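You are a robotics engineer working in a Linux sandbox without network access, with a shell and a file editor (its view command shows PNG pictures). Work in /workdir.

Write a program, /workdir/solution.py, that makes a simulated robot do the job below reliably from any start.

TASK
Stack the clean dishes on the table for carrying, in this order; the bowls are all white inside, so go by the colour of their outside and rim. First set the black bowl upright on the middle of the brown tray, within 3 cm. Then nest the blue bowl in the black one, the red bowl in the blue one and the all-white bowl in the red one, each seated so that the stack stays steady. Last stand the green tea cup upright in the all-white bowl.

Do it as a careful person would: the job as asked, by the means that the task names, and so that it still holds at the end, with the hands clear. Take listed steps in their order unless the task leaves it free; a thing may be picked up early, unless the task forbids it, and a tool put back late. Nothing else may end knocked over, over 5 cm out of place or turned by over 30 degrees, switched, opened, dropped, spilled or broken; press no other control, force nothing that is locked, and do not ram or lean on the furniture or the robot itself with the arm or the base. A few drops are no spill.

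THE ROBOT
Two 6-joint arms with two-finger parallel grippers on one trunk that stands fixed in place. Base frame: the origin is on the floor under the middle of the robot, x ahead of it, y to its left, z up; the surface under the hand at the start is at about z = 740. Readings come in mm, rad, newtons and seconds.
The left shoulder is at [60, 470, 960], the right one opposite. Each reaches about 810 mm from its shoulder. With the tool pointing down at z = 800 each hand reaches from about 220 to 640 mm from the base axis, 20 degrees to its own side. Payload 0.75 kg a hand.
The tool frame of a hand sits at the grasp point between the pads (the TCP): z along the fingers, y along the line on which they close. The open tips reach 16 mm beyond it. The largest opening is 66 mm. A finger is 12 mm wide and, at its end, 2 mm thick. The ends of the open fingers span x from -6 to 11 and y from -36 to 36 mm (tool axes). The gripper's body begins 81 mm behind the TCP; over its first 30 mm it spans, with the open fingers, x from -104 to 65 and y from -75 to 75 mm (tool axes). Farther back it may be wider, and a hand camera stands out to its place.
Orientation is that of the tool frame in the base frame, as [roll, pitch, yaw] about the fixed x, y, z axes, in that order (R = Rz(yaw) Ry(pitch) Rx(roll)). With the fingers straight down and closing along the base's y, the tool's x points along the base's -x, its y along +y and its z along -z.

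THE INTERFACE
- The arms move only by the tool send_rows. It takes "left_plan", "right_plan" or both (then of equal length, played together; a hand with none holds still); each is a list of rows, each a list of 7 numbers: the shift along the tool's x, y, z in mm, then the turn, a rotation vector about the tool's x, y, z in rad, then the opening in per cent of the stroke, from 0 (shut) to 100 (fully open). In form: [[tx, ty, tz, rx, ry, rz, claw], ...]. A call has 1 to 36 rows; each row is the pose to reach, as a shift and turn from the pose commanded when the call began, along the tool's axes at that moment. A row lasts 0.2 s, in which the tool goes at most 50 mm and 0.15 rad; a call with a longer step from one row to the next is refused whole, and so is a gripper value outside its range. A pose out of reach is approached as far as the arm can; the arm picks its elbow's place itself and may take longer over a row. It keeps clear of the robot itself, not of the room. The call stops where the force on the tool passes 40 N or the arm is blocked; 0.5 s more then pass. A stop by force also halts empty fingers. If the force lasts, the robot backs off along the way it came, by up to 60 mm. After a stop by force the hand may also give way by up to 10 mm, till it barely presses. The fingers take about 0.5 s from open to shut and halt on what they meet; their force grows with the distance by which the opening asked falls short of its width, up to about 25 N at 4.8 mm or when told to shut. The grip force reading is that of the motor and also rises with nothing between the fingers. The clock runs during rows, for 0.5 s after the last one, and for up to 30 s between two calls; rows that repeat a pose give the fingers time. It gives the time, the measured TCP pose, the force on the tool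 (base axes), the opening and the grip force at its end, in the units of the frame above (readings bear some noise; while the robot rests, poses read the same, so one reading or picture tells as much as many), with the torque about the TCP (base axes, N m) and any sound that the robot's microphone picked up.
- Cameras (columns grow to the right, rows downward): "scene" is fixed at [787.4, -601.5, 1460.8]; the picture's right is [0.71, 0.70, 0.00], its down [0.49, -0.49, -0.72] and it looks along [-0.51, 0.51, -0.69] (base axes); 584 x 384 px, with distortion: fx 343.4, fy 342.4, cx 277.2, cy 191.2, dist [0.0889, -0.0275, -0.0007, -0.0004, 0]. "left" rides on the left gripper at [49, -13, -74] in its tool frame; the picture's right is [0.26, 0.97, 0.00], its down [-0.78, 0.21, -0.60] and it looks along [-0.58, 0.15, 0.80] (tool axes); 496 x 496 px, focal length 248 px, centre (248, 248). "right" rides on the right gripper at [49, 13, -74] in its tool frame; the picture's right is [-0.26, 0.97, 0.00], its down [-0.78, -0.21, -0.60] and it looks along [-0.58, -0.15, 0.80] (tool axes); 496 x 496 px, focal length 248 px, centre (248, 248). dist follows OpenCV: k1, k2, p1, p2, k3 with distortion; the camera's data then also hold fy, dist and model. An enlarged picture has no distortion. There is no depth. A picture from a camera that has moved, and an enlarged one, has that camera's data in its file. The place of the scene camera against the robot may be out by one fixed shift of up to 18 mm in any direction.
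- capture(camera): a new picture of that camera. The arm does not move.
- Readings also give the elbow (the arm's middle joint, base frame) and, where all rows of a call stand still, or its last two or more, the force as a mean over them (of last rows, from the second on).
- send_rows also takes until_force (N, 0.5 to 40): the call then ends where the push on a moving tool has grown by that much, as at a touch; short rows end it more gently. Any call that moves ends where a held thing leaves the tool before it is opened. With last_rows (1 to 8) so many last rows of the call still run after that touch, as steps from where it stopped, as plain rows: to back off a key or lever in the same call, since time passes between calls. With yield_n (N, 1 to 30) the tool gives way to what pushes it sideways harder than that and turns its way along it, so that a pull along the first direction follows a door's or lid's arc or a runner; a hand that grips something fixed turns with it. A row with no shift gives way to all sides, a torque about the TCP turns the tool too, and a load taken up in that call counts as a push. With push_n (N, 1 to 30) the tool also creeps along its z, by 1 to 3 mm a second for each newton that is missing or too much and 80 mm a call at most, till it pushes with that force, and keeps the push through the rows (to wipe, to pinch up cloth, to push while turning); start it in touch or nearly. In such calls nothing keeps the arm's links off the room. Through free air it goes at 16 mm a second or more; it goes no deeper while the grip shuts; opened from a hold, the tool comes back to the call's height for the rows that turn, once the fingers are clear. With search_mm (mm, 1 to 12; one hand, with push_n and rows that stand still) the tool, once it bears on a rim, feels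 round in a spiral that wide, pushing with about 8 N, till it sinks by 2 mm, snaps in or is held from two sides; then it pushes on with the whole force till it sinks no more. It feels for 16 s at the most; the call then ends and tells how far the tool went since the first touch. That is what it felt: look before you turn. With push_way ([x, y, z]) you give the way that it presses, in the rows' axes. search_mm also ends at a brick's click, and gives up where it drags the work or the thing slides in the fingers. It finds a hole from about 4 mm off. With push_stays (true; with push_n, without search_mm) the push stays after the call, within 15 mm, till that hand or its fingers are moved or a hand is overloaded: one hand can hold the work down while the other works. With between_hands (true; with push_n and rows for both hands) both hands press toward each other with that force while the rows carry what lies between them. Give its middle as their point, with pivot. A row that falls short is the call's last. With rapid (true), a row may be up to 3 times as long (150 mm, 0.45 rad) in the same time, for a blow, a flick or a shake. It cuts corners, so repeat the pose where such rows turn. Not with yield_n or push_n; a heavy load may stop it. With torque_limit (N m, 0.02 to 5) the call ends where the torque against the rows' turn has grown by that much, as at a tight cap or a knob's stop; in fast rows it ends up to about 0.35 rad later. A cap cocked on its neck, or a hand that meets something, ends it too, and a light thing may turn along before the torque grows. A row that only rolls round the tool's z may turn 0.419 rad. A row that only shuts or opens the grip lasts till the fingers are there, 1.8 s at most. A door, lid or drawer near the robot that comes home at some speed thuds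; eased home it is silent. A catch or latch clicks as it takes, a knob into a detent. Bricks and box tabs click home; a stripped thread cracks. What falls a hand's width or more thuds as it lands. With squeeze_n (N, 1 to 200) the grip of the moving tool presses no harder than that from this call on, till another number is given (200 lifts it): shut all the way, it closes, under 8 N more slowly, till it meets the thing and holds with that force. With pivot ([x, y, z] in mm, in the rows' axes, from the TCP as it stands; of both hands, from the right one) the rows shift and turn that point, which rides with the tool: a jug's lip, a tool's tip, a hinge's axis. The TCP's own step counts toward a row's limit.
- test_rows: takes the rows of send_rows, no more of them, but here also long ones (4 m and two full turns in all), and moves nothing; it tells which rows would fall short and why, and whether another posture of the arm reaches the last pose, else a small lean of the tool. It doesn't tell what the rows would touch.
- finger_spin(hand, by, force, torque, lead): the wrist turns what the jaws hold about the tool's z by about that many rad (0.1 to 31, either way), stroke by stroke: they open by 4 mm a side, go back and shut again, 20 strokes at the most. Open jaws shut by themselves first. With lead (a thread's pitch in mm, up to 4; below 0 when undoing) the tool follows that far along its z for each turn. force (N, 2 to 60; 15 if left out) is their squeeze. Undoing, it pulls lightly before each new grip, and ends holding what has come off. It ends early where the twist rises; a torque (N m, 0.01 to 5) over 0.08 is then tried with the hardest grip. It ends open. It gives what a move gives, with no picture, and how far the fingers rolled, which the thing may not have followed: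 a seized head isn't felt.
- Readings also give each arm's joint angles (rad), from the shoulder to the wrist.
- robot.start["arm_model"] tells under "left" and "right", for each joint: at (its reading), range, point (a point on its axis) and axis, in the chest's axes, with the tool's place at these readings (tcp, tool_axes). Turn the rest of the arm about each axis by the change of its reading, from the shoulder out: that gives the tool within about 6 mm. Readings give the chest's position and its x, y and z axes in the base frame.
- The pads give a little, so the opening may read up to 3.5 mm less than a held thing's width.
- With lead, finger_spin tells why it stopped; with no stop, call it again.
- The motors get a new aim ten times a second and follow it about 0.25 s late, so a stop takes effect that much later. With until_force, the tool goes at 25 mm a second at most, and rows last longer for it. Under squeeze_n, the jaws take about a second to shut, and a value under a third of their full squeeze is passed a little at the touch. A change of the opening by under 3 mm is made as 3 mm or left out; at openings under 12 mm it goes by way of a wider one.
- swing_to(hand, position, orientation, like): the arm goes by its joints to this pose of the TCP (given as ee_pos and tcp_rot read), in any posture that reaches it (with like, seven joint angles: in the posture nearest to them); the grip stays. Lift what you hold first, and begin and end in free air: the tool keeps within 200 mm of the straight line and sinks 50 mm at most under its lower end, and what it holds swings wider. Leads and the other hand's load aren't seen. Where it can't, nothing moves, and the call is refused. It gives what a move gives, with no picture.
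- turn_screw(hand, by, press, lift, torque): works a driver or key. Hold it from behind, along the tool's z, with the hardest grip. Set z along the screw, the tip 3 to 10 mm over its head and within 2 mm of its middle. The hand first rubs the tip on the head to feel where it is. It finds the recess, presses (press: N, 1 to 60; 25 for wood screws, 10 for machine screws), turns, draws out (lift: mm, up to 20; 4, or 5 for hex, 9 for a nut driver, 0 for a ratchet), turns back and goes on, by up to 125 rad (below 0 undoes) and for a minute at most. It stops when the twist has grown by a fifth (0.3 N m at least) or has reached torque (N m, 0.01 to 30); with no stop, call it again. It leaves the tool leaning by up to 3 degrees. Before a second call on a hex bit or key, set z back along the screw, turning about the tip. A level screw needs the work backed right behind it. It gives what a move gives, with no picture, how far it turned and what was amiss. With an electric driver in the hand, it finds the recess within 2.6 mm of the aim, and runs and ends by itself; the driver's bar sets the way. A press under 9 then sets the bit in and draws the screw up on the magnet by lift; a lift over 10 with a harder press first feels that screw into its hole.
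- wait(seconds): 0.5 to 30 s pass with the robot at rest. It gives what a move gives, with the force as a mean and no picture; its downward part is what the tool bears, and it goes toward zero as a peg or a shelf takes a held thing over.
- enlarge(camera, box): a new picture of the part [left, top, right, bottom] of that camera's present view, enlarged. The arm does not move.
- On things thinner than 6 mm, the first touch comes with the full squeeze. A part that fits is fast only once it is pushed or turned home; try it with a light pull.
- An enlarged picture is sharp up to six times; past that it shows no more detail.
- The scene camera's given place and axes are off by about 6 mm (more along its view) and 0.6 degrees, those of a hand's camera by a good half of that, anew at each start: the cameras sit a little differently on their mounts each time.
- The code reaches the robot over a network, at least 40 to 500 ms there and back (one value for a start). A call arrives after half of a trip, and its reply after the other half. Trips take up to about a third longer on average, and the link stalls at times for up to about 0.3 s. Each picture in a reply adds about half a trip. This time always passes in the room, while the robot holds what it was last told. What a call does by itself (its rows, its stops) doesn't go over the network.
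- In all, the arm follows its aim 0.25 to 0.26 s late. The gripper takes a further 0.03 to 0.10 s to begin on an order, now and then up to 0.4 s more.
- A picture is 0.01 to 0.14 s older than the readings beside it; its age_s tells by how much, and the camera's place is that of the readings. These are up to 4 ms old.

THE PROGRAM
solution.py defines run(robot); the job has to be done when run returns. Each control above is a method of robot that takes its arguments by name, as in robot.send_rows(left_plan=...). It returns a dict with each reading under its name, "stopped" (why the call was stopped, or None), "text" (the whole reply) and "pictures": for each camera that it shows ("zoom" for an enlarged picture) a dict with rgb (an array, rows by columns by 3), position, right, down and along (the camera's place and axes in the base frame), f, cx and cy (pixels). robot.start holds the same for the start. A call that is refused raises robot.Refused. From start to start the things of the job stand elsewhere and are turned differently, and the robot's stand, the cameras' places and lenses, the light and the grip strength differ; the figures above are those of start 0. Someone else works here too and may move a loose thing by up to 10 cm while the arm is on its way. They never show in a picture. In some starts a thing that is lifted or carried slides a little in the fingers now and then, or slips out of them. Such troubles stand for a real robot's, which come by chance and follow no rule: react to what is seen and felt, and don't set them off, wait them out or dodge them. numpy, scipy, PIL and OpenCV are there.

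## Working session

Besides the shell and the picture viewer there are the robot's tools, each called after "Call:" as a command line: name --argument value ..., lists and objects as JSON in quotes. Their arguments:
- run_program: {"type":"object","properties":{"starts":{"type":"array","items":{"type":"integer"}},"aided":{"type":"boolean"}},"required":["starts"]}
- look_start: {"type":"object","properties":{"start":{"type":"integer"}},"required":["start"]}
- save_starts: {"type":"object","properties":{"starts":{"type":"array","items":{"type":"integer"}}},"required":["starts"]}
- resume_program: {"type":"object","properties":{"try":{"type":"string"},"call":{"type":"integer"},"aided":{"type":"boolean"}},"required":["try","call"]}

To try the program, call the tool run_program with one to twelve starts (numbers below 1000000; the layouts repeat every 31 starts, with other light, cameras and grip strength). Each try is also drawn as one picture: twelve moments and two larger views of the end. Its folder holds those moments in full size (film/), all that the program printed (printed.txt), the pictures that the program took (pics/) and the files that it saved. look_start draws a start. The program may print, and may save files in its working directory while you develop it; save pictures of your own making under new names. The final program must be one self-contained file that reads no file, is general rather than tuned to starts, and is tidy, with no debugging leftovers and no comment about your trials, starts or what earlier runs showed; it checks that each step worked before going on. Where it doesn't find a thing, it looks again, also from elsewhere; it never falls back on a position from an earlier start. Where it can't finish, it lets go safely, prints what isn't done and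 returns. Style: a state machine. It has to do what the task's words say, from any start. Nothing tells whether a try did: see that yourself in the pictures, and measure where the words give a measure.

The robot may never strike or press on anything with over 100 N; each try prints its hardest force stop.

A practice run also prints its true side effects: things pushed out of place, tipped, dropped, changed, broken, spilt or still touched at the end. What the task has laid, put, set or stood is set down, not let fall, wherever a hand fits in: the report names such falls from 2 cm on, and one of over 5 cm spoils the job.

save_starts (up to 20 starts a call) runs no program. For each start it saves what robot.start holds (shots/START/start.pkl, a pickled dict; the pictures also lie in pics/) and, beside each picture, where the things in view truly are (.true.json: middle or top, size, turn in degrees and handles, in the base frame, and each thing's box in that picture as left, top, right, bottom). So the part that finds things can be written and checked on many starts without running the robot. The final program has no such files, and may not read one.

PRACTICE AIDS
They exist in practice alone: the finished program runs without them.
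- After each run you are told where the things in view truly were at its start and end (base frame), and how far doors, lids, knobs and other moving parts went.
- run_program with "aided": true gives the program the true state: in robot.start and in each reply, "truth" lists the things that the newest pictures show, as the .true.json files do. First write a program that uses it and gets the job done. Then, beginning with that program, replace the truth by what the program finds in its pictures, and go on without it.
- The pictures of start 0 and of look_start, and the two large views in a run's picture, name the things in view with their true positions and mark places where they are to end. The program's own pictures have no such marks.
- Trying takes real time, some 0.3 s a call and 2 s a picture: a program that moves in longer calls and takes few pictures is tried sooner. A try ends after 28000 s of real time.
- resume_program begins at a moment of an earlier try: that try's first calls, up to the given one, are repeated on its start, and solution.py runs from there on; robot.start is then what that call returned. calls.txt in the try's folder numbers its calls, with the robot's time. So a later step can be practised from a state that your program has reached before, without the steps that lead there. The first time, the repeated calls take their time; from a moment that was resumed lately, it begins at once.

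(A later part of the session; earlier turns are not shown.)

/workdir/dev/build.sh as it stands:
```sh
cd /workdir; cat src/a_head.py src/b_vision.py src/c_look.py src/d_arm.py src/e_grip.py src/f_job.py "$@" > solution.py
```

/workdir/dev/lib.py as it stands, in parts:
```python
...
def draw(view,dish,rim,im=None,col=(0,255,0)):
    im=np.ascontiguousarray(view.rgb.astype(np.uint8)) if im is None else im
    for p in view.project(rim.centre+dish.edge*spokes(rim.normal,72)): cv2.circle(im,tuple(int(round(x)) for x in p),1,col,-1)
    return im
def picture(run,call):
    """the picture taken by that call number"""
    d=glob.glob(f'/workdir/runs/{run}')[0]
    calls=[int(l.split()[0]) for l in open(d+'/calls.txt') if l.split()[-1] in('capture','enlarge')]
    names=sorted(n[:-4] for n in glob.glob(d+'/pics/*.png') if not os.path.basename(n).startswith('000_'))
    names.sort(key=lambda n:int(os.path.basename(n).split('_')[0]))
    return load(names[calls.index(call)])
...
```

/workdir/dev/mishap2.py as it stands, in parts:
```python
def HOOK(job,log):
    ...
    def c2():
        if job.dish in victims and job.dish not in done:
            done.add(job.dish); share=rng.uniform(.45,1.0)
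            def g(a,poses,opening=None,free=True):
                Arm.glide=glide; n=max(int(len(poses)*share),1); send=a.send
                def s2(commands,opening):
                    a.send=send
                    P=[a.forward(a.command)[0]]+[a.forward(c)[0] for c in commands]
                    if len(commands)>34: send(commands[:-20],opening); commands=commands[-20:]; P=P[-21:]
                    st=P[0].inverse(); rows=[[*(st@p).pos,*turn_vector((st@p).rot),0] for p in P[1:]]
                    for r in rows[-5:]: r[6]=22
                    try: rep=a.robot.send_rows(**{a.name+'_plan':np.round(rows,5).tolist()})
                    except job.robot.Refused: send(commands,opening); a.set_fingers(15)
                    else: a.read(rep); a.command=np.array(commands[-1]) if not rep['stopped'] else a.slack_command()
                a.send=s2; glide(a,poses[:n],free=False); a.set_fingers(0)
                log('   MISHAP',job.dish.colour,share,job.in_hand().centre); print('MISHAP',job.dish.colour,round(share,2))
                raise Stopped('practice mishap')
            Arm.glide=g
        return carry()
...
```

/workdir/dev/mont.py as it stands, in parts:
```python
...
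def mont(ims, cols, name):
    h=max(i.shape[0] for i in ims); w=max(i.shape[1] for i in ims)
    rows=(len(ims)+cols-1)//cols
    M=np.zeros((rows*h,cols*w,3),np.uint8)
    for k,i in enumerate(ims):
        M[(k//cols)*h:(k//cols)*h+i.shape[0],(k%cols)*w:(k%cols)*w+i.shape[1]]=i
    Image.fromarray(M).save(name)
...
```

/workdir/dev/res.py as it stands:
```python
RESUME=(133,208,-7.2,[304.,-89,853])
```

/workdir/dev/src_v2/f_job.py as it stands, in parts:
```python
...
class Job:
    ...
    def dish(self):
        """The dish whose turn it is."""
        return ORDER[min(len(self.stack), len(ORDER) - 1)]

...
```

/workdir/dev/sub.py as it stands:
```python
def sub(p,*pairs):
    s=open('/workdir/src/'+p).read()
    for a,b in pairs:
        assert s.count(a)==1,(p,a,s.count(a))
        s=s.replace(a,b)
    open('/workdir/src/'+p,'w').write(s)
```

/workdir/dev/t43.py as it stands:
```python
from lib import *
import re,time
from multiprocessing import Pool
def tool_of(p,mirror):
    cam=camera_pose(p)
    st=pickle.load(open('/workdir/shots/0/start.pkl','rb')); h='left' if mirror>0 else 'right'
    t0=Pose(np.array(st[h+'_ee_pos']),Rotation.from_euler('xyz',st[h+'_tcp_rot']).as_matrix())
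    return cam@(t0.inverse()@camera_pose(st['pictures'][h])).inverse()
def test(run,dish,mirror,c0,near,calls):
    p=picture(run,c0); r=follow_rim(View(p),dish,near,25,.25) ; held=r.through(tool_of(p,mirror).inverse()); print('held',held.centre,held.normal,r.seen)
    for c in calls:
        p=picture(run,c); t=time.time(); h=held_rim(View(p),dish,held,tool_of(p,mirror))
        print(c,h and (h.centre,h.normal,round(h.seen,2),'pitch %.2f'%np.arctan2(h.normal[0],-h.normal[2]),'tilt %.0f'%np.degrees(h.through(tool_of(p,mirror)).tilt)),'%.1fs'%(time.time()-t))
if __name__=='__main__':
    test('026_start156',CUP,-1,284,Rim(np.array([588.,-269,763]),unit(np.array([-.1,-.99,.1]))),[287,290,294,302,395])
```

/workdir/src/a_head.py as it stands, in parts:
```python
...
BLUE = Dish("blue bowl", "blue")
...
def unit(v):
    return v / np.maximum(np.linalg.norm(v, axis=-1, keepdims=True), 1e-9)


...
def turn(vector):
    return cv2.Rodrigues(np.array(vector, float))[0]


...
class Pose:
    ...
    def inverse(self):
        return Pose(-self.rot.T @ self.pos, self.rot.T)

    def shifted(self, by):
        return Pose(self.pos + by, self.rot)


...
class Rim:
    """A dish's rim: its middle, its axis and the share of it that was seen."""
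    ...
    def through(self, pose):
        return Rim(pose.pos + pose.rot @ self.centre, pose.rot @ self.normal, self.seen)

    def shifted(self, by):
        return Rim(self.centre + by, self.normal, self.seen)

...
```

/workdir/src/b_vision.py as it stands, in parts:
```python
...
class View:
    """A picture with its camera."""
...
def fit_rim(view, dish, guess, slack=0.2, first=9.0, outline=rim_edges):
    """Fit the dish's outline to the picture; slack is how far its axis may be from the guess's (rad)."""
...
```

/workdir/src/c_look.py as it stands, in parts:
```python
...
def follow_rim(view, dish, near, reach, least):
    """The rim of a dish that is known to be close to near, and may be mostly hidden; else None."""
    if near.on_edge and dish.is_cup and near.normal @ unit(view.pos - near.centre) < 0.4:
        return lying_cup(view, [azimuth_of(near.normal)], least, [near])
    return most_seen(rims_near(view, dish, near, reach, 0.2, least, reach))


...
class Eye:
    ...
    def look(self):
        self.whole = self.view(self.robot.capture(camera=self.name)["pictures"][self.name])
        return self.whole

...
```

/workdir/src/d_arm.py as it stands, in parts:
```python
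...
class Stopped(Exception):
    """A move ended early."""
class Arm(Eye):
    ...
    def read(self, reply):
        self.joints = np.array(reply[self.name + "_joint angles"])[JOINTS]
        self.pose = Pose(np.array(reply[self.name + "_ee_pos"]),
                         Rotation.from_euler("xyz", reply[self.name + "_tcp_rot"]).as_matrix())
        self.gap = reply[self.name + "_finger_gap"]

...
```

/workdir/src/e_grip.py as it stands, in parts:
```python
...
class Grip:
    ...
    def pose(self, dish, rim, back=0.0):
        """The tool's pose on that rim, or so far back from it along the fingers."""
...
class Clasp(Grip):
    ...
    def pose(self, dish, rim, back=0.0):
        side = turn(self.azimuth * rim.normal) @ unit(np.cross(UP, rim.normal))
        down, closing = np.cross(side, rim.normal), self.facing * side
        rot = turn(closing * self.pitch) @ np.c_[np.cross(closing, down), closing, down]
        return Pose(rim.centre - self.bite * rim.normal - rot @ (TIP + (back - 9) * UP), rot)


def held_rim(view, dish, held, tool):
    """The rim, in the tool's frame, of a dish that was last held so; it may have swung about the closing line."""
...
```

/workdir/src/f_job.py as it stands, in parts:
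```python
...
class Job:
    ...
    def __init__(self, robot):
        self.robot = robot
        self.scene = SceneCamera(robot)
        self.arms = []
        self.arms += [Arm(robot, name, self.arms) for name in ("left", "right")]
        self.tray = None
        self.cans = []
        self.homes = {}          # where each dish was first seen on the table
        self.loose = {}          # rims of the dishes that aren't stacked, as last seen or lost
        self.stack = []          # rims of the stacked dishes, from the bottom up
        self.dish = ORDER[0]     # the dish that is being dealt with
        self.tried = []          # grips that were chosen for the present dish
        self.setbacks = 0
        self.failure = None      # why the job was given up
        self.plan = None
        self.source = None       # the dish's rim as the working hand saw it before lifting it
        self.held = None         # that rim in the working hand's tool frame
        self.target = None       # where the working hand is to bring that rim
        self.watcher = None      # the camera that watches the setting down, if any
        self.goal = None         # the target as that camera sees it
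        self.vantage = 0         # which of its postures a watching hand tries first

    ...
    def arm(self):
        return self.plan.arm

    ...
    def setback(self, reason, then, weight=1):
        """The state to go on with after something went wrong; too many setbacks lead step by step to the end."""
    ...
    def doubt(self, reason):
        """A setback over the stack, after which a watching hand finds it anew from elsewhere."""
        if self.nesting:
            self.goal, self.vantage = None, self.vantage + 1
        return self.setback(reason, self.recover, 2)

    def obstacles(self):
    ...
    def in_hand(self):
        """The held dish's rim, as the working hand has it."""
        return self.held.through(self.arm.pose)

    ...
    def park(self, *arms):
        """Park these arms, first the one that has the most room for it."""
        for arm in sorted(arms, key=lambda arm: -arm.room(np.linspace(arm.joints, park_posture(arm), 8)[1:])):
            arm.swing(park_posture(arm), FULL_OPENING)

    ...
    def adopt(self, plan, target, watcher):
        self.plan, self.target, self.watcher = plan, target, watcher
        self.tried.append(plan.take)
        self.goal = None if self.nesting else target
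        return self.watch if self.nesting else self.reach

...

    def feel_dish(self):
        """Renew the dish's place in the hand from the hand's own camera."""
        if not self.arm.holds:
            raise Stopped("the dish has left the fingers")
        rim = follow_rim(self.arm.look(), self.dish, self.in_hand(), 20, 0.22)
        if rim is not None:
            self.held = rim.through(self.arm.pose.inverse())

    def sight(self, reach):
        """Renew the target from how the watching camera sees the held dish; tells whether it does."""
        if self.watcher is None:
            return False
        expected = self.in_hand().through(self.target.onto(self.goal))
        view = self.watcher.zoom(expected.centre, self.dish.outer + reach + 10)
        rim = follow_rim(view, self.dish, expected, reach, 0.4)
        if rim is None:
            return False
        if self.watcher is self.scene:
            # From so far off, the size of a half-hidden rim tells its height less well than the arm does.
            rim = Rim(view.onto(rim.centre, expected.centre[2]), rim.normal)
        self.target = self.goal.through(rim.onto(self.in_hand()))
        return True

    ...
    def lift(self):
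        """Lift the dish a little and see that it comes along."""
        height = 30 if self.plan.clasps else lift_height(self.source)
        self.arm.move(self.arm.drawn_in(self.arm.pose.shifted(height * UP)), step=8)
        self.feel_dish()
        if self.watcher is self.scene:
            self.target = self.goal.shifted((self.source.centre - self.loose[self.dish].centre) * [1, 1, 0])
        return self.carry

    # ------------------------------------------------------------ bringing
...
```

View /workdir/dev/m.png

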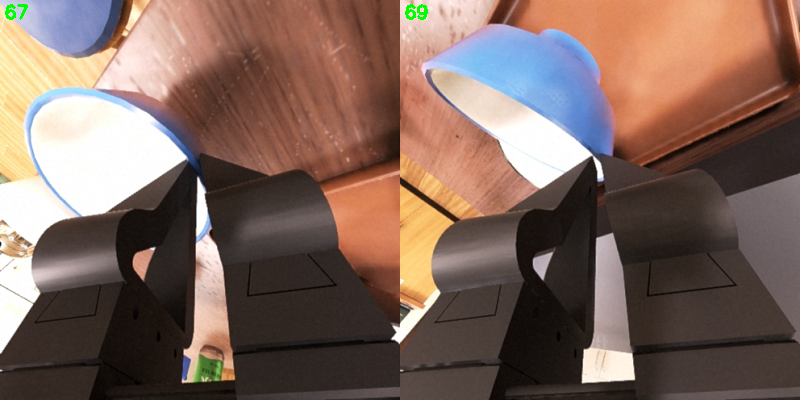

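```bash
cd /workdir; awk '$1>=67 && $1<=70' runs/020_start131/forces.txt; sed -n 66,72p runs/020_start131/calls.txt
```

```text
68 right -6.0 -14.2 -0.4 1.073 0.229 1.88 0.086 0.744 -1.613 3.2 32
66 91.8 s send_rows
67 92.0 s capture
68 99.7 s send_rows
69 99.9 s capture
70 100.4 s enlarge
71 102.5 s send_rows
72 104.8 s send_rows
```

```bash
cd /workdir/dev; python - <<'E'
from t43 import *
p=picture('020_start131',69); v=View(p); T=tool_of(p,-1); held=Rim(np.array([-5.18,-51.67,25.07]),unit(np.array([-.05,-.29,-.96])))
ims=[]
for a in (-.3,-.45,-.6,-.75,-.9):
    sw=turn([0,a,0]); g=held.through(T@Pose(PINCH-sw@PINCH,sw)); r=fit_rim(v,BLUE,g); print(a,r and (r.through(T.inverse()).centre,r.through(T.inverse()).normal,r.seen,np.degrees(r.tilt)))
    im=draw(v,BLUE,g); ims.append(draw(v,BLUE,r,im,(255,0,0))[:280,:330] if r else im[:280,:330])
mont([np.ascontiguousarray(i) for i in ims],5,'m.png')
E
```

```text
-0.3 (array([  7.04, -37.86,  -8.21]), array([-0.21, -0.35, -0.91]), 0.22916666666666666, np.float64(9.791727380870217))
-0.45 (array([  4.9 , -41.31,  -1.83]), array([-0.2 , -0.3 , -0.93]), 0.1875, np.float64(8.20713045743367))
-0.6 (array([ -2.67, -45.65,   5.48]), array([ 0.01, -0.27, -0.96]), 0.09722222222222222, np.float64(3.9997579579305644))
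-0.75 (array([ -6.49, -47.35,  13.41]), array([-0.04, -0.2 , -0.98]), 0.1111111111111111, np.float64(5.432812382710599))
-0.9 (array([ -9.16, -45.22,   8.02]), array([ 0.15, -0.27, -0.95]), 0.09722222222222222, np.float64(12.083005736472533))
```

View /workdir/dev/m.png

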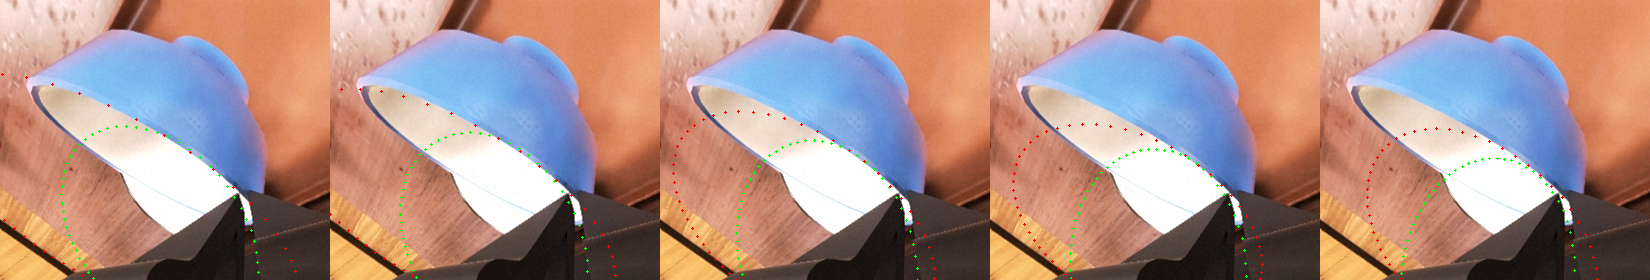

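```bash
cd /workdir/dev; python - <<'E'
from t43 import *
p=picture('020_start131',69); v=View(p); T=tool_of(p,-1); held=Rim(np.array([-5.18,-51.67,25.07]),unit(np.array([-.05,-.29,-.96])))
ims=[]
for a in (.3,.45,.6,.75,.9):
    sw=turn([0,a,0]); g=held.through(T@Pose(PINCH-sw@PINCH,sw)); r=fit_rim(v,BLUE,g); print(a,r and (r.through(T.inverse()).centre,r.through(T.inverse()).normal,r.seen,np.degrees(r.tilt)))
    im=draw(v,BLUE,g); ims.append(draw(v,BLUE,r,im,(255,0,0))[:280,:330] if r else im[:280,:330])
mont([np.ascontiguousarray(i) for i in ims],5,'m.png')
E
```

```text
0.3 (array([ 12.91, -42.94,  -1.05]), array([-0.36, -0.29, -0.88]), 0.14583333333333334, np.float64(18.04597775316926))
0.45 (array([ 19.4 , -62.25,  20.29]), array([-0.7 , -0.01, -0.71]), 0.14583333333333334, np.float64(43.40627620882053))
0.6 (array([ 24.16, -58.34,  10.12]), array([-0.74, -0.07, -0.67]), 0.1527777777777778, np.float64(45.42280227942196))
0.75 (array([ 11.34, -51.83,  16.4 ]), array([-0.8 , -0.2 , -0.57]), 0.10416666666666667, np.float64(49.67037384381074))
0.9 None
```

View /workdir/dev/m.png

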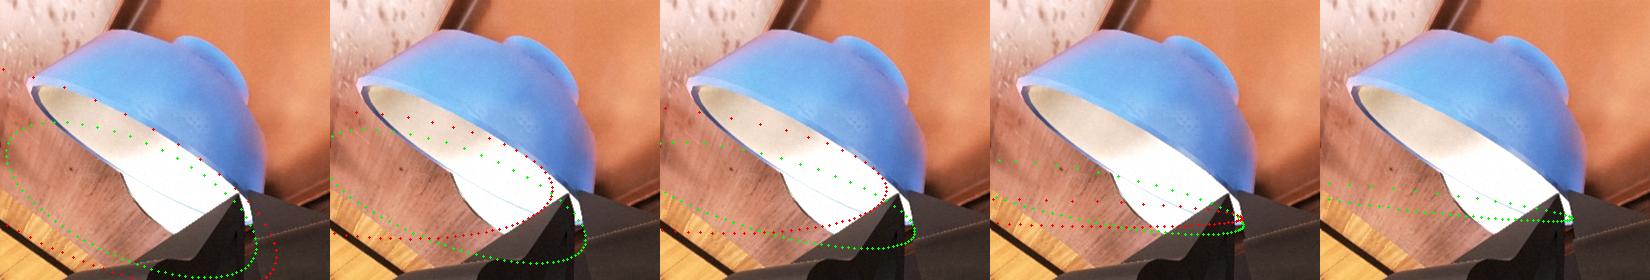

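```bash
cd /workdir && python - <<'E'
exec(open('dev/sub.py').read())
sub('f_job.py',('''    def feel_dish(self):
        """Renew the dish's place in the hand from the hand's own camera."""
        if not self.arm.holds:
            raise Stopped("the dish has left the fingers")
        rim = follow_rim(self.arm.look(), self.dish, self.in_hand(), 20, 0.22)
        if rim is not None:
            self.held = rim.through(self.arm.pose.inverse())
''','''    def feel_dish(self, then):
        """Renew the dish's place in the hand from the hand's own camera; gives the state to go on with."""
        if not self.arm.holds:
            raise Stopped("the dish has left the fingers")
        self.held = held_rim(self.arm.look(), self.dish, self.held, self.arm.pose) or self.held
        pitch = np.arctan2(self.held.normal[0], -self.held.normal[2])
        if self.plan.clasps or abs(pitch - self.plan.leave.pitch) < 0.35:
            return then
        self.plan = replace(self.plan, leave=replace(self.plan.leave, pitch=pitch))
        return self.setback(f"the {self.dish.name} has swung in the fingers", self.lay_aside)
'''),
('''        self.feel_dish()
        if self.watcher is self.scene:
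            self.target = self.goal.shifted((self.source.centre - self.loose[self.dish].centre) * [1, 1, 0])
        return self.carry
''','''        if self.watcher is self.scene:
            self.target = self.goal.shifted((self.source.centre - self.loose[self.dish].centre) * [1, 1, 0])
        return self.feel_dish(self.carry)
'''),
('''        self.feel_dish()
        return self.lay_down if self.plan.clasps else self.aim
''','''        return self.feel_dish(self.lay_down if self.plan.clasps else self.aim)
'''),
('''            self.feel_dish()
            return self.carry
''','''            return self.feel_dish(self.carry)
'''),
('''        if self.watcher is None:
            return self.carry
        self.park(self.arm.other)
''','''        if self.plan.clasps:
            return self.carry
        self.park(self.arm.other)
'''),
('''        """A setback over the stack, after which a watching hand finds it anew from elsewhere."""
        if self.nesting:
            self.goal, self.vantage = None, self.vantage + 1
        return self.setback(reason, self.recover, 2)
''','''        """A setback over the target: a watching hand finds the stack anew from elsewhere; then a new grip is tried."""
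        self.doubts += 1
        if self.nesting:
            self.goal, self.vantage = None, self.vantage + 1
        return self.setback(reason, self.recover if self.doubts < 2 else self.lay_aside, 2)
'''),
('''        self.plan, self.target, self.watcher = plan, target, watcher
        self.tried''','''        self.plan, self.target, self.watcher, self.doubts = plan, target, watcher, 0
        self.tried'''),
('''        self.setbacks = 0
''','''        self.doubts = 0          # setbacks over the target with the present grip
        self.setbacks = 0
'''))
E
sed -n '/def doubt/,/^$/p;/def lay_aside/,/def finish/p' src/f_job.py
```

```text
    def doubt(self, reason):
        """A setback over the target: a watching hand finds the stack anew from elsewhere; then a new grip is tried."""
        self.doubts += 1
        if self.nesting:
            self.goal, self.vantage = None, self.vantage + 1
        return self.setback(reason, self.recover if self.doubts < 2 else self.lay_aside, 2)

    def lay_aside(self):
        """Carry a held dish that can't be stacked now to a free place on the table."""
        if self.plan is None or not self.arm.holds:
            return self.finish if self.failure else self.survey
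        if self.plan.clasps:
            return self.carry
        self.park(self.arm.other)
        for spot in self.spots_near(self.in_hand().centre):
            leave, cost = easiest_leave(self.arm, self.plan.leave, self.dish, spot, self.obstacles())
            if cost < np.inf:
                self.plan, self.target, self.watcher = replace(self.plan, leave=leave), spot, None
                return self.carry
        return self.let_go

    def let_go(self):
        """Set down on the spot what is still held."""
        if self.plan is None or not self.arm.holds:
            return self.finish if self.failure else self.survey
        self.watcher = None
        self.arm.sink(150)
        self.arm.relax()
        return self.release

    def finish(self):
```

Call:
save_starts --starts '[156]'

```text
shots/156: start.pkl, pics/000_scene.true.json, pics/000_right.true.json, pics/000_left.true.json
```

```bash
cd /workdir && echo 'RESUME=(156,258,-5.7,[355.,-146,851])' > dev/res.py && sh dev/build.sh dev/trace.py dev/res.py && python -c "import solution" && sed -n 256,260p runs/026_start156/calls.txt; sed -n '/MISHAP blue/,/MISHAP red/p' runs/026_start161/trace.txt | grep -v find_dishes | cut -c1-170 | head -60
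```

```text
256 393.7 s send_rows
257 396.8 s send_rows
258 404.8 s send_rows
259 405.0 s capture
260 406.3 s enlarge
   MISHAP blue 0.9572295695764335 [311.9  81.3 903.1]
   SETBACK a move was stopped (practice mishap)
RECOVER #67 t91
SURVEY #69 t95
   #80 stack_fault black NONE  TRUE [337  97 782]t51y-124
SEARCH #80 t104
   #82 lying blue at [326.  97. 825.] ['[377.  -6. 808.] n[ 62. -45.  64.] s0.86'] 0.4s TRUE [349   4 782]t50y71
CHOOSE #82 t104
    blue right az -184/-115 f-1 p0.00 c0.5 tray [319.5  93.  760. ] cans [array([736., 304., 862.])] shift [  0.    0.  -15.8]
WATCH #82 t104
REACH #82 t104
   #84 reach blue [362.  -3. 822.] d[-15.   3.  13.] n56.2 s1.00  TRUE [349   4 782]t50y71
STRADDLE #84 t114
   #86 straddle blue [369. -12. 813.] d[ 8. -8. -9.] n56.1 s0.79 togo [ 8.3 -9.7 28.5] TRUE [349   4 782]t50y71
   #88 straddle blue [372. -11. 814.] d[3. 0. 1.] n56.2 s0.81 togo [-2.4 -1.7 28.4] TRUE [349   4 782]t50y71
   #90 straddle blue [372. -14. 811.] d[ 0. -3. -3.] n56.3 s0.67 togo [ 3.  -2.   0.3] TRUE [349   4 782]t50y71
PINCH #90 t121
   F [-6.4 -6.6  3.6] gap 3.1 z 853.7
LIFT #91 t123
   #93 feel_dish blue [370.  -5. 872.] d[-2.  9.  5.] n51.2 s0.67 gap 3.1 bite 9.7 [ -2.5 -50.3  21.9] [ -8.9 -16.2 -54.2] TRUE [347   8 839]t44y85
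CARRY #93 t126
   #95 feel_dish blue [315. 100. 907.] d[-0. -0. -0.] n8.6 s0.65 gap 3.1 bite 9.6 [ -2.6 -50.1  22.1] [ -9.1 -16.3 -54.2] TRUE [315 109 878]t16y159 [326 136 775]t0y-132
AIM #95 t133
STEP_ASIDE #95 t133
WATCH #96 t137
   #99 find_stack black [327. 126. 812.] d[ 1. -1. -1.] n2.3 s0.97  TRUE [326 136 775]t0y-132
CARRY #99 t140
   #101 feel_dish blue [321. 128. 904.] d[ 0.  0. -0.] n0.6 s0.70 gap 3.1 bite 9.9 [ -2.5 -50.1  22.2] [ -8.8 -16.8 -54.1] TRUE [318 137 872]t8y158 [326 136 775]t0y-132
AIM #101 t145
   #103 sight blue [314. 132. 909.] d[-6.  1.  0.] n8.7 s0.92 above 79.7 aside [-11.9   2. ] tilt 7.4 F [-11.6 -23.9  -3.7] TRUE [318 137 872]t8y158 [326 136 775]t0y-132
LOWER #103 t145
   #105 sight blue [317. 124. 850.] d[-9. -1. -4.] n3.6 s0.93 above 20.2 aside [-9.3 -3.5] tilt 1.3 F [2.4 6.1 3.9] TRUE [317 132 812]t1y158 [326 136 775]t0y-132
   #107 sight blue [327. 125. 853.] d[ 1. -0. -1.] n2.8 s0.94 above 23.4 aside [ 0.2 -2.8] tilt 0.7 F [ -9.1 -14.    0. ] TRUE [326 133 815]t1y158 [326 136 775]t0y-132
   #109 sight blue [325. 130. 843.] d[-2.  1.  0.] n2.0 s0.92 above 13.9 aside [-1.5  2. ] tilt 0.3 F [2.4 3.2 2.9] TRUE [325 138 806]t0y158 [326 136 775]t0y-132
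SET_DOWN #109 t152
   #115 sight blue [325. 129. 830.] d[-2.  0. -0.] n2.1 s0.90 above 0.6 aside [-1.8  2. ] tilt 0.3 F [-5.3 -9.1 -4.3] TRUE [325 138 793]t0y158 [325 137 775]t0y-130
   F [-5.3 -9.1 -4.3] gap 3.1 z 833.7
RELEASE #115 t158
CHECK #119 t169
   #120 check blue [326. 128. 825.] d[-1.  1. -4.] n2.2 s0.99 above -3.8 aside [-0.9  1.5] tilt 0.1 F [ 3.5 12.1  3.2] TRUE [325 137 788]t0y158 [325 137 775]t0y-130
SURVEY #120 t169
   #128 stack_fault blue [335. 139. 825.] d[ 9. 42.  4.] n0.5 s0.84  TRUE [325 137 788]t0y158 [325 137 775]t0y-130
   SETBACK the stack is off the tray's middle
SURVEY #128 t173
   #135 stack_fault black NONE  TRUE [325 137 788]t0y158 [325 137 775]t0y-130
CHOOSE #135 t173
    blue left az 189/208 f1 p0.00 c1.0 tray [319.5  93.  760. ] cans [array([736., 304., 862.])] shift [  0.    0.  -15.8]
REACH #135 t173
   #137 reach blue [316. 126. 814.] d[-17. -11. -10.] n2.4 s0.97  TRUE [325 137 788]t0y158 [325 137 775]t0y-130
STRADDLE #137 t184
   #139 straddle blue [318. 131. 814.] d[ 1.  5. -0.] n2.4 s0.78 togo [ 1.7  2.5 29.8] TRUE [325 137 788]t0y158 [325 137 775]t0y-130
   #141 straddle blue [318. 132. 814.] d[0. 1. 0.] n2.3 s0.76 togo [0.1 0.2 0.3] TRUE [325 137 788]t0y158 [325 137 775]t0y-130
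PINCH #141 t189
   F [ 0.9 -3.5  5.7] gap 4.6 z 822.3
LIFT #142 t191
   #144 feel_dish blue [314. 139. 830.] d[-2.  5.  0.] n3.5 s0.67 gap 4.6 bite 8.3 [ 9.6 51.2 22.5] [  1.7  16.  -55. ] TRUE [322 144 804]t1y163 [323 144 775]t0y-125
CARRY #144 t193
   #146 feel_dish blue [425. 325. 904.] d[ 0. -0. -1.] n2.8 s0.69 gap 4.6 bite 7.8 [ 9.5 51.2 23.1] [  1.6  16.2 -54.9] TRUE [429 330 876]t1y-178
AIM #146 t198
LOWER #146 t198
```

Call:
resume_program --try "026_start156" --call 258 --aided true

```text
start 156: the program ran to its end; ended at 544 s after 89 calls; force stops 0; side effects: none; picture: runs/028_start156/film.png
truly, at the start (base frame, mm): rice bowl middle [244.0, 105.0, 771.0], turned -162.0 degrees; guest room tray middle [350.0, -142.0, 750.0], turned -90.0 degrees; rice bowl middle [320.0, -395.0, 771.0], turned 13.0 degrees; rice bowl middle [384.0, 106.0, 771.0], turned 142.0 degrees; rice bowl middle [559.0, -391.0, 771.0], turned 54.0 degrees; tea cup middle [607.0, -228.0, 778.0], turned -8.0 degrees; drink can middle [670.0, 100.0, 801.0], turned -60.0 degrees; desk bell middle [750.0, -402.0, 771.0], turned -90.0 degrees
truly, at the end (base frame, mm): rice bowl middle [359.0, -143.0, 775.0], turned 89.0 degrees; guest room tray middle [351.0, -144.0, 750.0], turned -90.0 degrees; rice bowl middle [359.0, -143.0, 795.0], turned 135.0 degrees; rice bowl middle [359.0, -143.0, 808.0], turned 135.0 degrees; rice bowl middle [359.0, -143.0, 822.0], turned 135.0 degrees; tea cup middle [359.0, -142.0, 840.0], turned 138.0 degrees
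setback @287 green: the green tea cup has swung in the fingers
Done: the four bowls are nested on the tray and the cup stands in the top one.
```

```bash
cd /workdir && sed -i 's/rng.uniform(.45,1.0)/rng.uniform(.3,1.0)/' dev/mishap2.py && sh dev/build.sh dev/trace.py dev/mishap2.py && python -c "import solution"
```

```text
(no output)
```

Call:
run_program --starts '[163,164,165,166,167,168,169,170,171,172,173,174]' --aided true

```text
start 163: the program ran to its end; ended at 708 s after 441 calls; force stops 0; side effects: none; picture: runs/029_start163/film.png
truly, at the start (base frame, mm): rice bowl middle [303.0, 398.0, 771.0], turned -83.0 degrees; guest room tray middle [359.0, 174.0, 750.0], turned 8.0 degrees; rice bowl middle [329.0, -124.0, 771.0], turned -2.0 degrees; rice bowl middle [533.0, 402.0, 771.0], turned -166.0 degrees; rice bowl middle [597.0, -151.0, 771.0], turned 80.0 degrees; tea cup middle [677.0, 191.0, 778.0], turned 126.0 degrees; drink can middle [670.0, 350.0, 801.0], turned -60.0 degrees
truly, at the end (base frame, mm): rice bowl middle [516.0, 10.0, 771.0], turned -25.0 degrees; guest room tray middle [364.0, 168.0, 750.0], turned 8.0 degrees; rice bowl middle [516.0, 10.0, 784.0], turned -61.0 degrees; rice bowl middle [405.0, 353.0, 771.0], turned 98.0 degrees; rice bowl middle [597.0, -151.0, 771.0], turned 80.0 degrees; tea cup middle [677.0, 191.0, 778.0], turned 126.0 degrees
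MISHAP black 0.82
setback @22 black: a move was stopped (practice mishap)
MISHAP red 0.96
setback @131 red: a move was stopped (practice mishap)
setback @149 red: the fingers don't get round the red bowl's rim
setback @175 red: the fingers don't get round the red bowl's rim
setback @210 red: the stack isn't to be seen
setback @227 red: the red bowl doesn't come to rest
setback @245 red: the red bowl doesn't come to rest
setback @276 red: the stack isn't to be seen
setback @319 blue: the stack isn't to be seen
setback @363 blue: the stack isn't to be seen
setback @424 blue: the stack isn't to be seen
Not done, as the stack isn't to be seen: blue bowl, red bowl, all-white bowl, green tea cup not stacked.

start 164: the program ran to its end; ended at 420 s after 279 calls; force stops 0; side effects: none; picture: runs/029_start164/film.png
truly, at the start (base frame, mm): rice bowl middle [397.0, 177.0, 771.0], turned -170.0 degrees; guest room tray middle [321.0, -87.0, 750.0], turned -92.0 degrees; rice bowl middle [341.0, -338.0, 771.0], turned 162.0 degrees; rice bowl middle [590.0, 165.0, 771.0], turned 111.0 degrees; rice bowl middle [641.0, -285.0, 771.0], turned -151.0 degrees; tea cup middle [594.0, -118.0, 778.0], turned -143.0 degrees
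truly, at the end (base frame, mm): rice bowl middle [323.0, -95.0, 775.0], turned 96.0 degrees; guest room tray middle [321.0, -87.0, 750.0], turned -92.0 degrees; rice bowl middle [323.0, -95.0, 788.0], turned 96.0 degrees; rice bowl middle [323.0, -95.0, 801.0], turned 60.0 degrees; rice bowl middle [323.0, -94.0, 821.0], turned 141.0 degrees; tea cup middle [323.0, -93.0, 839.0], turned -60.0 degrees
setback @60 blue: the fingers don't get round the blue bowl's rim
MISHAP blue 0.46
setback @85 blue: a move was stopped (practice mishap)
MISHAP white 0.97
setback @187 white: a move was stopped (practice mishap)
Done: the four bowls are nested on the tray and the cup stands in the top one.

start 165: the program ran to its end; ended at 609 s after 301 calls; force stops 0; side effects: none; picture: runs/029_start165/film.png
truly, at the start (base frame, mm): rice bowl middle [298.0, 211.0, 771.0], turned -91.0 degrees; guest room tray middle [380.0, -72.0, 750.0], turned -2.0 degrees; rice bowl middle [399.0, -323.0, 771.0], turned -168.0 degrees; rice bowl middle [550.0, 196.0, 771.0], turned 132.0 degrees; rice bowl middle [627.0, -250.0, 771.0], turned 179.0 degrees; tea cup middle [628.0, -84.0, 778.0], turned 178.0 degrees
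truly, at the end (base frame, mm): rice bowl middle [385.0, -78.0, 775.0], turned -47.0 degrees; guest room tray middle [380.0, -72.0, 750.0], turned -2.0 degrees; rice bowl middle [385.0, -78.0, 788.0], turned -83.0 degrees; rice bowl middle [385.0, -78.0, 801.0], turned 97.0 degrees; rice bowl middle [385.0, -78.0, 815.0], turned 169.0 degrees; tea cup middle [682.0, -11.0, 778.0], turned 178.0 degrees
setback @139 white: the fingers don't get round the all-white bowl's rim
MISHAP white 0.35
setback @162 white: a move was stopped (practice mishap)
setback @218 green: a move was stopped (out of reach)
setback @236 green: the fingers don't get round the green tea cup's rim
setback @266 green: the fingers don't get round the green tea cup's rim
setback @284 green: the fingers don't get round the green tea cup's rim
setback @293 green: no hand can carry the green tea cup
setback @297 green: no hand can carry the green tea cup
setback @301 green: no hand can carry the green tea cup
Not done, as no hand can carry the green tea cup: green tea cup not stacked.

start 166: the program ran to its end; ended at 517 s after 362 calls; force stops 0; side effects: none; picture: runs/029_start166/film.png
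truly, at the start (base frame, mm): rice bowl middle [309.0, 161.0, 771.0], turned -165.0 degrees; guest room tray middle [287.0, -72.0, 750.0], turned 89.0 degrees; rice bowl middle [295.0, -379.0, 771.0], turned 108.0 degrees; rice bowl middle [504.0, 96.0, 771.0], turned 33.0 degrees; rice bowl middle [500.0, -401.0, 771.0], turned -174.0 degrees; tea cup middle [508.0, -204.0, 778.0], turned -127.0 degrees; drink can middle [670.0, 100.0, 801.0], turned -60.0 degrees; desk bell middle [702.0, -360.0, 771.0], turned -90.0 degrees
truly, at the end (base frame, mm): rice bowl middle [291.0, -75.0, 775.0], turned 103.0 degrees; guest room tray middle [287.0, -72.0, 750.0], turned 89.0 degrees; rice bowl middle [291.0, -75.0, 797.0], turned -96.0 degrees; rice bowl middle [291.0, -75.0, 810.0], turned 12.0 degrees; rice bowl middle [291.0, -75.0, 831.0], turned 179.0 degrees; tea cup middle [290.0, -75.0, 849.0], turned -107.0 degrees
setback @13 black: the fingers don't get round the black bowl's rim
MISHAP white 0.96
setback @167 white: a move was stopped (practice mishap)
MISHAP green 0.39
setback @233 green: a move was stopped (practice mishap)
setback @306 green: the green tea cup has swung in the fingers
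Done: the four bowls are nested on the tray and the cup stands in the top one.

start 167: the program ran to its end; ended at 760 s after 379 calls; force stops 0; side effects: none; picture: runs/029_start167/film.png
truly, at the start (base frame, mm): rice bowl middle [300.0, 219.0, 771.0], turned 77.0 degrees; guest room tray middle [314.0, -38.0, 750.0], turned -82.0 degrees; rice bowl middle [313.0, -323.0, 771.0], turned 26.0 degrees; rice bowl middle [541.0, 119.0, 771.0], turned -172.0 degrees; rice bowl middle [571.0, -281.0, 771.0], turned 90.0 degrees; tea cup middle [590.0, -154.0, 778.0], turned 71.0 degrees
truly, at the end (base frame, mm): rice bowl middle [316.0, -43.0, 775.0], turned 126.0 degrees; guest room tray middle [314.0, -38.0, 750.0], turned -82.0 degrees; rice bowl middle [316.0, -43.0, 796.0], turned 145.0 degrees; rice bowl middle [316.0, -43.0, 817.0], turned 63.0 degrees; rice bowl middle [317.0, -43.0, 838.0], turned 152.0 degrees; tea cup middle [318.0, -42.0, 857.0], turned 60.0 degrees
MISHAP red 0.98
setback @103 red: a move was stopped (practice mishap)
MISHAP green 0.44
setback @278 green: a move was stopped (practice mishap)
Done: the four bowls are nested on the tray and the cup stands in the top one.

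start 168: the program ran to its end; ended at 402 s after 258 calls; force stops 0; side effects: none; picture: runs/029_start168/film.png
truly, at the start (base frame, mm): rice bowl middle [285.0, 187.0, 771.0], turned -166.0 degrees; guest room tray middle [303.0, -50.0, 750.0], turned -90.0 degrees; rice bowl middle [322.0, -330.0, 771.0], turned -178.0 degrees; rice bowl middle [494.0, 163.0, 771.0], turned -177.0 degrees; rice bowl middle [498.0, -252.0, 771.0], turned 179.0 degrees; tea cup middle [539.0, 45.0, 778.0], turned -168.0 degrees
truly, at the end (base frame, mm): rice bowl middle [310.0, -57.0, 775.0], turned -116.0 degrees; guest room tray middle [303.0, -47.0, 750.0], turned -90.0 degrees; rice bowl middle [310.0, -57.0, 795.0], turned -55.0 degrees; rice bowl middle [310.0, -58.0, 816.0], turned 138.0 degrees; rice bowl middle [310.0, -58.0, 837.0], turned -87.0 degrees; tea cup middle [309.0, -59.0, 855.0], turned 139.0 degrees
MISHAP blue 0.53
setback @72 blue: a move was stopped (practice mishap)
MISHAP red 0.59
setback @137 red: a move was stopped (practice mishap)
Done: the four bowls are nested on the tray and the cup stands in the top one.

start 169: the program ran to its end; ended at 411 s after 260 calls; force stops 0; side effects: cup green tipped; cup green was dropped, not set down; tea cup was let fall 8 cm into its place; picture: runs/029_start169/film.png
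truly, at the start (base frame, mm): rice bowl middle [373.0, 331.0, 771.0], turned 6.0 degrees; guest room tray middle [320.0, 100.0, 750.0], turned -90.0 degrees; rice bowl middle [299.0, -197.0, 771.0], turned 1.0 degrees; rice bowl middle [543.0, 323.0, 771.0], turned 29.0 degrees; rice bowl middle [496.0, -161.0, 771.0], turned -37.0 degrees; tea cup middle [563.0, 48.0, 778.0], turned -94.0 degrees; drink can middle [720.0, 300.0, 801.0], turned -60.0 degrees
truly, at the end (base frame, mm): rice bowl middle [326.0, 96.0, 775.0], turned 18.0 degrees; guest room tray middle [321.0, 103.0, 750.0], turned -90.0 degrees; rice bowl middle [326.0, 96.0, 795.0], turned 78.0 degrees; rice bowl middle [326.0, 96.0, 809.0], turned -30.0 degrees; rice bowl middle [326.0, 96.0, 830.0], turned 20.0 degrees; tea cup middle [611.0, -11.0, 771.0], turned -90.0 degrees
MISHAP black 0.62
setback @20 black: a move was stopped (practice mishap)
setback @195 green: the fingers don't get round the green tea cup's rim
MISHAP green 0.68
setback @218 green: a move was stopped (practice mishap)
setback @236 green: no hand can carry the green tea cup
setback @248 green: no hand can carry the green tea cup
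setback @260 green: no hand can carry the green tea cup
Not done, as no hand can carry the green tea cup: green tea cup not stacked.

start 170: the program ran to its end; ended at 540 s after 321 calls; force stops 0; side effects: none; picture: runs/029_start170/film.png
truly, at the start (base frame, mm): rice bowl middle [277.0, 264.0, 771.0], turned -133.0 degrees; guest room tray middle [313.0, 14.0, 750.0], turned -173.0 degrees; rice bowl middle [251.0, -226.0, 771.0], turned 7.0 degrees; rice bowl middle [430.0, 235.0, 771.0], turned -3.0 degrees; rice bowl middle [490.0, -217.0, 771.0], turned -71.0 degrees; tea cup middle [530.0, 62.0, 778.0], turned 11.0 degrees
truly, at the end (base frame, mm): rice bowl middle [311.0, 14.0, 775.0], turned -43.0 degrees; guest room tray middle [312.0, 22.0, 750.0], turned -173.0 degrees; rice bowl middle [311.0, 14.0, 788.0], turned -7.0 degrees; rice bowl middle [311.0, 14.0, 808.0], turned -88.0 degrees; rice bowl middle [311.0, 14.0, 821.0], turned 20.0 degrees; tea cup middle [311.0, 13.0, 839.0], turned -170.0 degrees
MISHAP blue 0.79
setback @73 blue: a move was stopped (practice mishap)
MISHAP green 0.38
setback @221 green: a move was stopped (practice mishap)
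Done: the four bowls are nested on the tray and the cup stands in the top one.

start 171: the program ran to its end; ended at 355 s after 251 calls; force stops 0; side effects: none; picture: runs/029_start171/film.png
truly, at the start (base frame, mm): rice bowl middle [310.0, 156.0, 771.0], turned -4.0 degrees; guest room tray middle [305.0, -100.0, 750.0], turned -90.0 degrees; rice bowl middle [304.0, -345.0, 771.0], turned -95.0 degrees; rice bowl middle [548.0, 110.0, 771.0], turned 41.0 degrees; rice bowl middle [557.0, -337.0, 771.0], turned -140.0 degrees; tea cup middle [543.0, -71.0, 778.0], turned -105.0 degrees; drink can middle [720.0, 100.0, 801.0], turned -60.0 degrees; desk bell middle [705.0, -360.0, 771.0], turned -90.0 degrees
truly, at the end (base frame, mm): rice bowl middle [308.0, -102.0, 775.0], turned -84.0 degrees; guest room tray middle [305.0, -100.0, 750.0], turned -90.0 degrees; rice bowl middle [308.0, -102.0, 794.0], turned 32.0 degrees; rice bowl middle [308.0, -102.0, 814.0], turned 23.0 degrees; rice bowl middle [308.0, -102.0, 827.0], turned -121.0 degrees; tea cup middle [309.0, -101.0, 845.0], turned -25.0 degrees
MISHAP white 0.56
setback @146 white: a move was stopped (practice mishap)
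MISHAP green 0.34
setback @206 green: a move was stopped (practice mishap)
Done: the four bowls are nested on the tray and the cup stands in the top one.

start 172: the program ran to its end; ended at 858 s after 531 calls; force stops 0; side effects: cup green tipped; cup green was dropped, not set down; tea cup was let fall 9 cm into its place; picture: runs/029_start172/film.png
truly, at the start (base frame, mm): rice bowl middle [322.0, 329.0, 771.0], turned -40.0 degrees; guest room tray middle [358.0, 36.0, 750.0], turned -4.0 degrees; rice bowl middle [341.0, -188.0, 771.0], turned -140.0 degrees; rice bowl middle [519.0, 309.0, 771.0], turned 38.0 degrees; rice bowl middle [583.0, -187.0, 771.0], turned -15.0 degrees; tea cup middle [626.0, 131.0, 778.0], turned -135.0 degrees
truly, at the end (base frame, mm): rice bowl middle [357.0, 36.0, 775.0], turned -150.0 degrees; guest room tray middle [358.0, 37.0, 750.0], turned -4.0 degrees; rice bowl middle [357.0, 36.0, 788.0], turned -78.0 degrees; rice bowl middle [357.0, 36.0, 801.0], turned 30.0 degrees; rice bowl middle [358.0, 36.0, 823.0], turned 11.0 degrees; tea cup middle [545.0, 80.0, 778.0], turned -152.0 degrees
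MISHAP red 0.96
setback @105 red: a move was stopped (practice mishap)
setback @154 red: the red bowl isn't to be seen over the stack
MISHAP green 0.58
setback @238 green: a move was stopped (practice mishap)
setback @254 green: a move was stopped (out of reach)
setback @273 green: a move was stopped (out of reach)
setback @290 green: a move was stopped (out of reach)
setback @309 green: a move was stopped (out of reach)
setback @326 green: a move was stopped (out of reach)
setback @343 green: a move was stopped (out of reach)
setback @360 green: a move was stopped (out of reach)
setback @377 green: a move was stopped (out of reach)
setback @394 green: a move was stopped (out of reach)
setback @411 green: a move was stopped (out of reach)
setback @428 green: a move was stopped (out of reach)
setback @445 green: a move was stopped (out of reach)
setback @462 green: a move was stopped (out of reach)
setback @479 green: a move was stopped (out of reach)
setback @496 green: a move was stopped (out of reach)
setback @513 green: a move was stopped (out of reach)
setback @530 green: a move was stopped (out of reach)
Not done, as a move was stopped (out of reach): green tea cup not stacked.

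start 173: the program ran to its end; ended at 436 s after 276 calls; force stops 0; side effects: none; picture: runs/029_start173/film.png
truly, at the start (base frame, mm): rice bowl middle [264.0, 390.0, 771.0], turned 32.0 degrees; guest room tray middle [323.0, 100.0, 750.0], turned -90.0 degrees; rice bowl middle [276.0, -182.0, 771.0], turned -150.0 degrees; rice bowl middle [480.0, 383.0, 771.0], turned 148.0 degrees; rice bowl middle [522.0, -32.0, 771.0], turned -105.0 degrees; tea cup middle [622.0, 118.0, 778.0], turned 154.0 degrees
truly, at the end (base frame, mm): rice bowl middle [326.0, 96.0, 775.0], turned -122.0 degrees; guest room tray middle [325.0, 96.0, 750.0], turned -90.0 degrees; rice bowl middle [326.0, 97.0, 796.0], turned 154.0 degrees; rice bowl middle [326.0, 96.0, 809.0], turned -98.0 degrees; rice bowl middle [326.0, 96.0, 822.0], turned 10.0 degrees; tea cup middle [327.0, 95.0, 840.0], turned 72.0 degrees
MISHAP red 0.68
setback @108 red: a move was stopped (practice mishap)
MISHAP white 0.87
setback @182 white: a move was stopped (practice mishap)
Done: the four bowls are nested on the tray and the cup stands in the top one.

start 174: the program ran to its end; ended at 523 s after 329 calls; force stops 0; side effects: none; picture: runs/029_start174/film.png
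truly, at the start (base frame, mm): rice bowl middle [340.0, 308.0, 771.0], turned -90.0 degrees; guest room tray middle [370.0, 95.0, 750.0], turned 176.0 degrees; rice bowl middle [267.0, -181.0, 771.0], turned 26.0 degrees; rice bowl middle [581.0, 299.0, 771.0], turned 73.0 degrees; rice bowl middle [494.0, -124.0, 771.0], turned 38.0 degrees; tea cup middle [610.0, 48.0, 778.0], turned -76.0 degrees
truly, at the end (base frame, mm): rice bowl middle [362.0, 82.0, 775.0], turned -46.0 degrees; guest room tray middle [373.0, 76.0, 750.0], turned 178.0 degrees; rice bowl middle [362.0, 83.0, 796.0], turned -27.0 degrees; rice bowl middle [362.0, 82.0, 815.0], turned 2.0 degrees; rice bowl middle [362.0, 82.0, 829.0], turned 38.0 degrees; tea cup middle [361.0, 81.0, 847.0], turned -145.0 degrees
MISHAP black 0.68
setback @22 black: a move was stopped (practice mishap)
setback @65 black: the black bowl isn't where it was seen
setback @141 black: the black bowl doesn't come to rest
setback @144 black: a move was stopped (stopped in row 6 (left hand): the held thing left the tool; the commanded pose is now the measured one)
MISHAP white 0.83
setback @249 white: a move was stopped (practice mishap)
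Done: the four bowls are nested on the tray and the cup stands in the top one.
```

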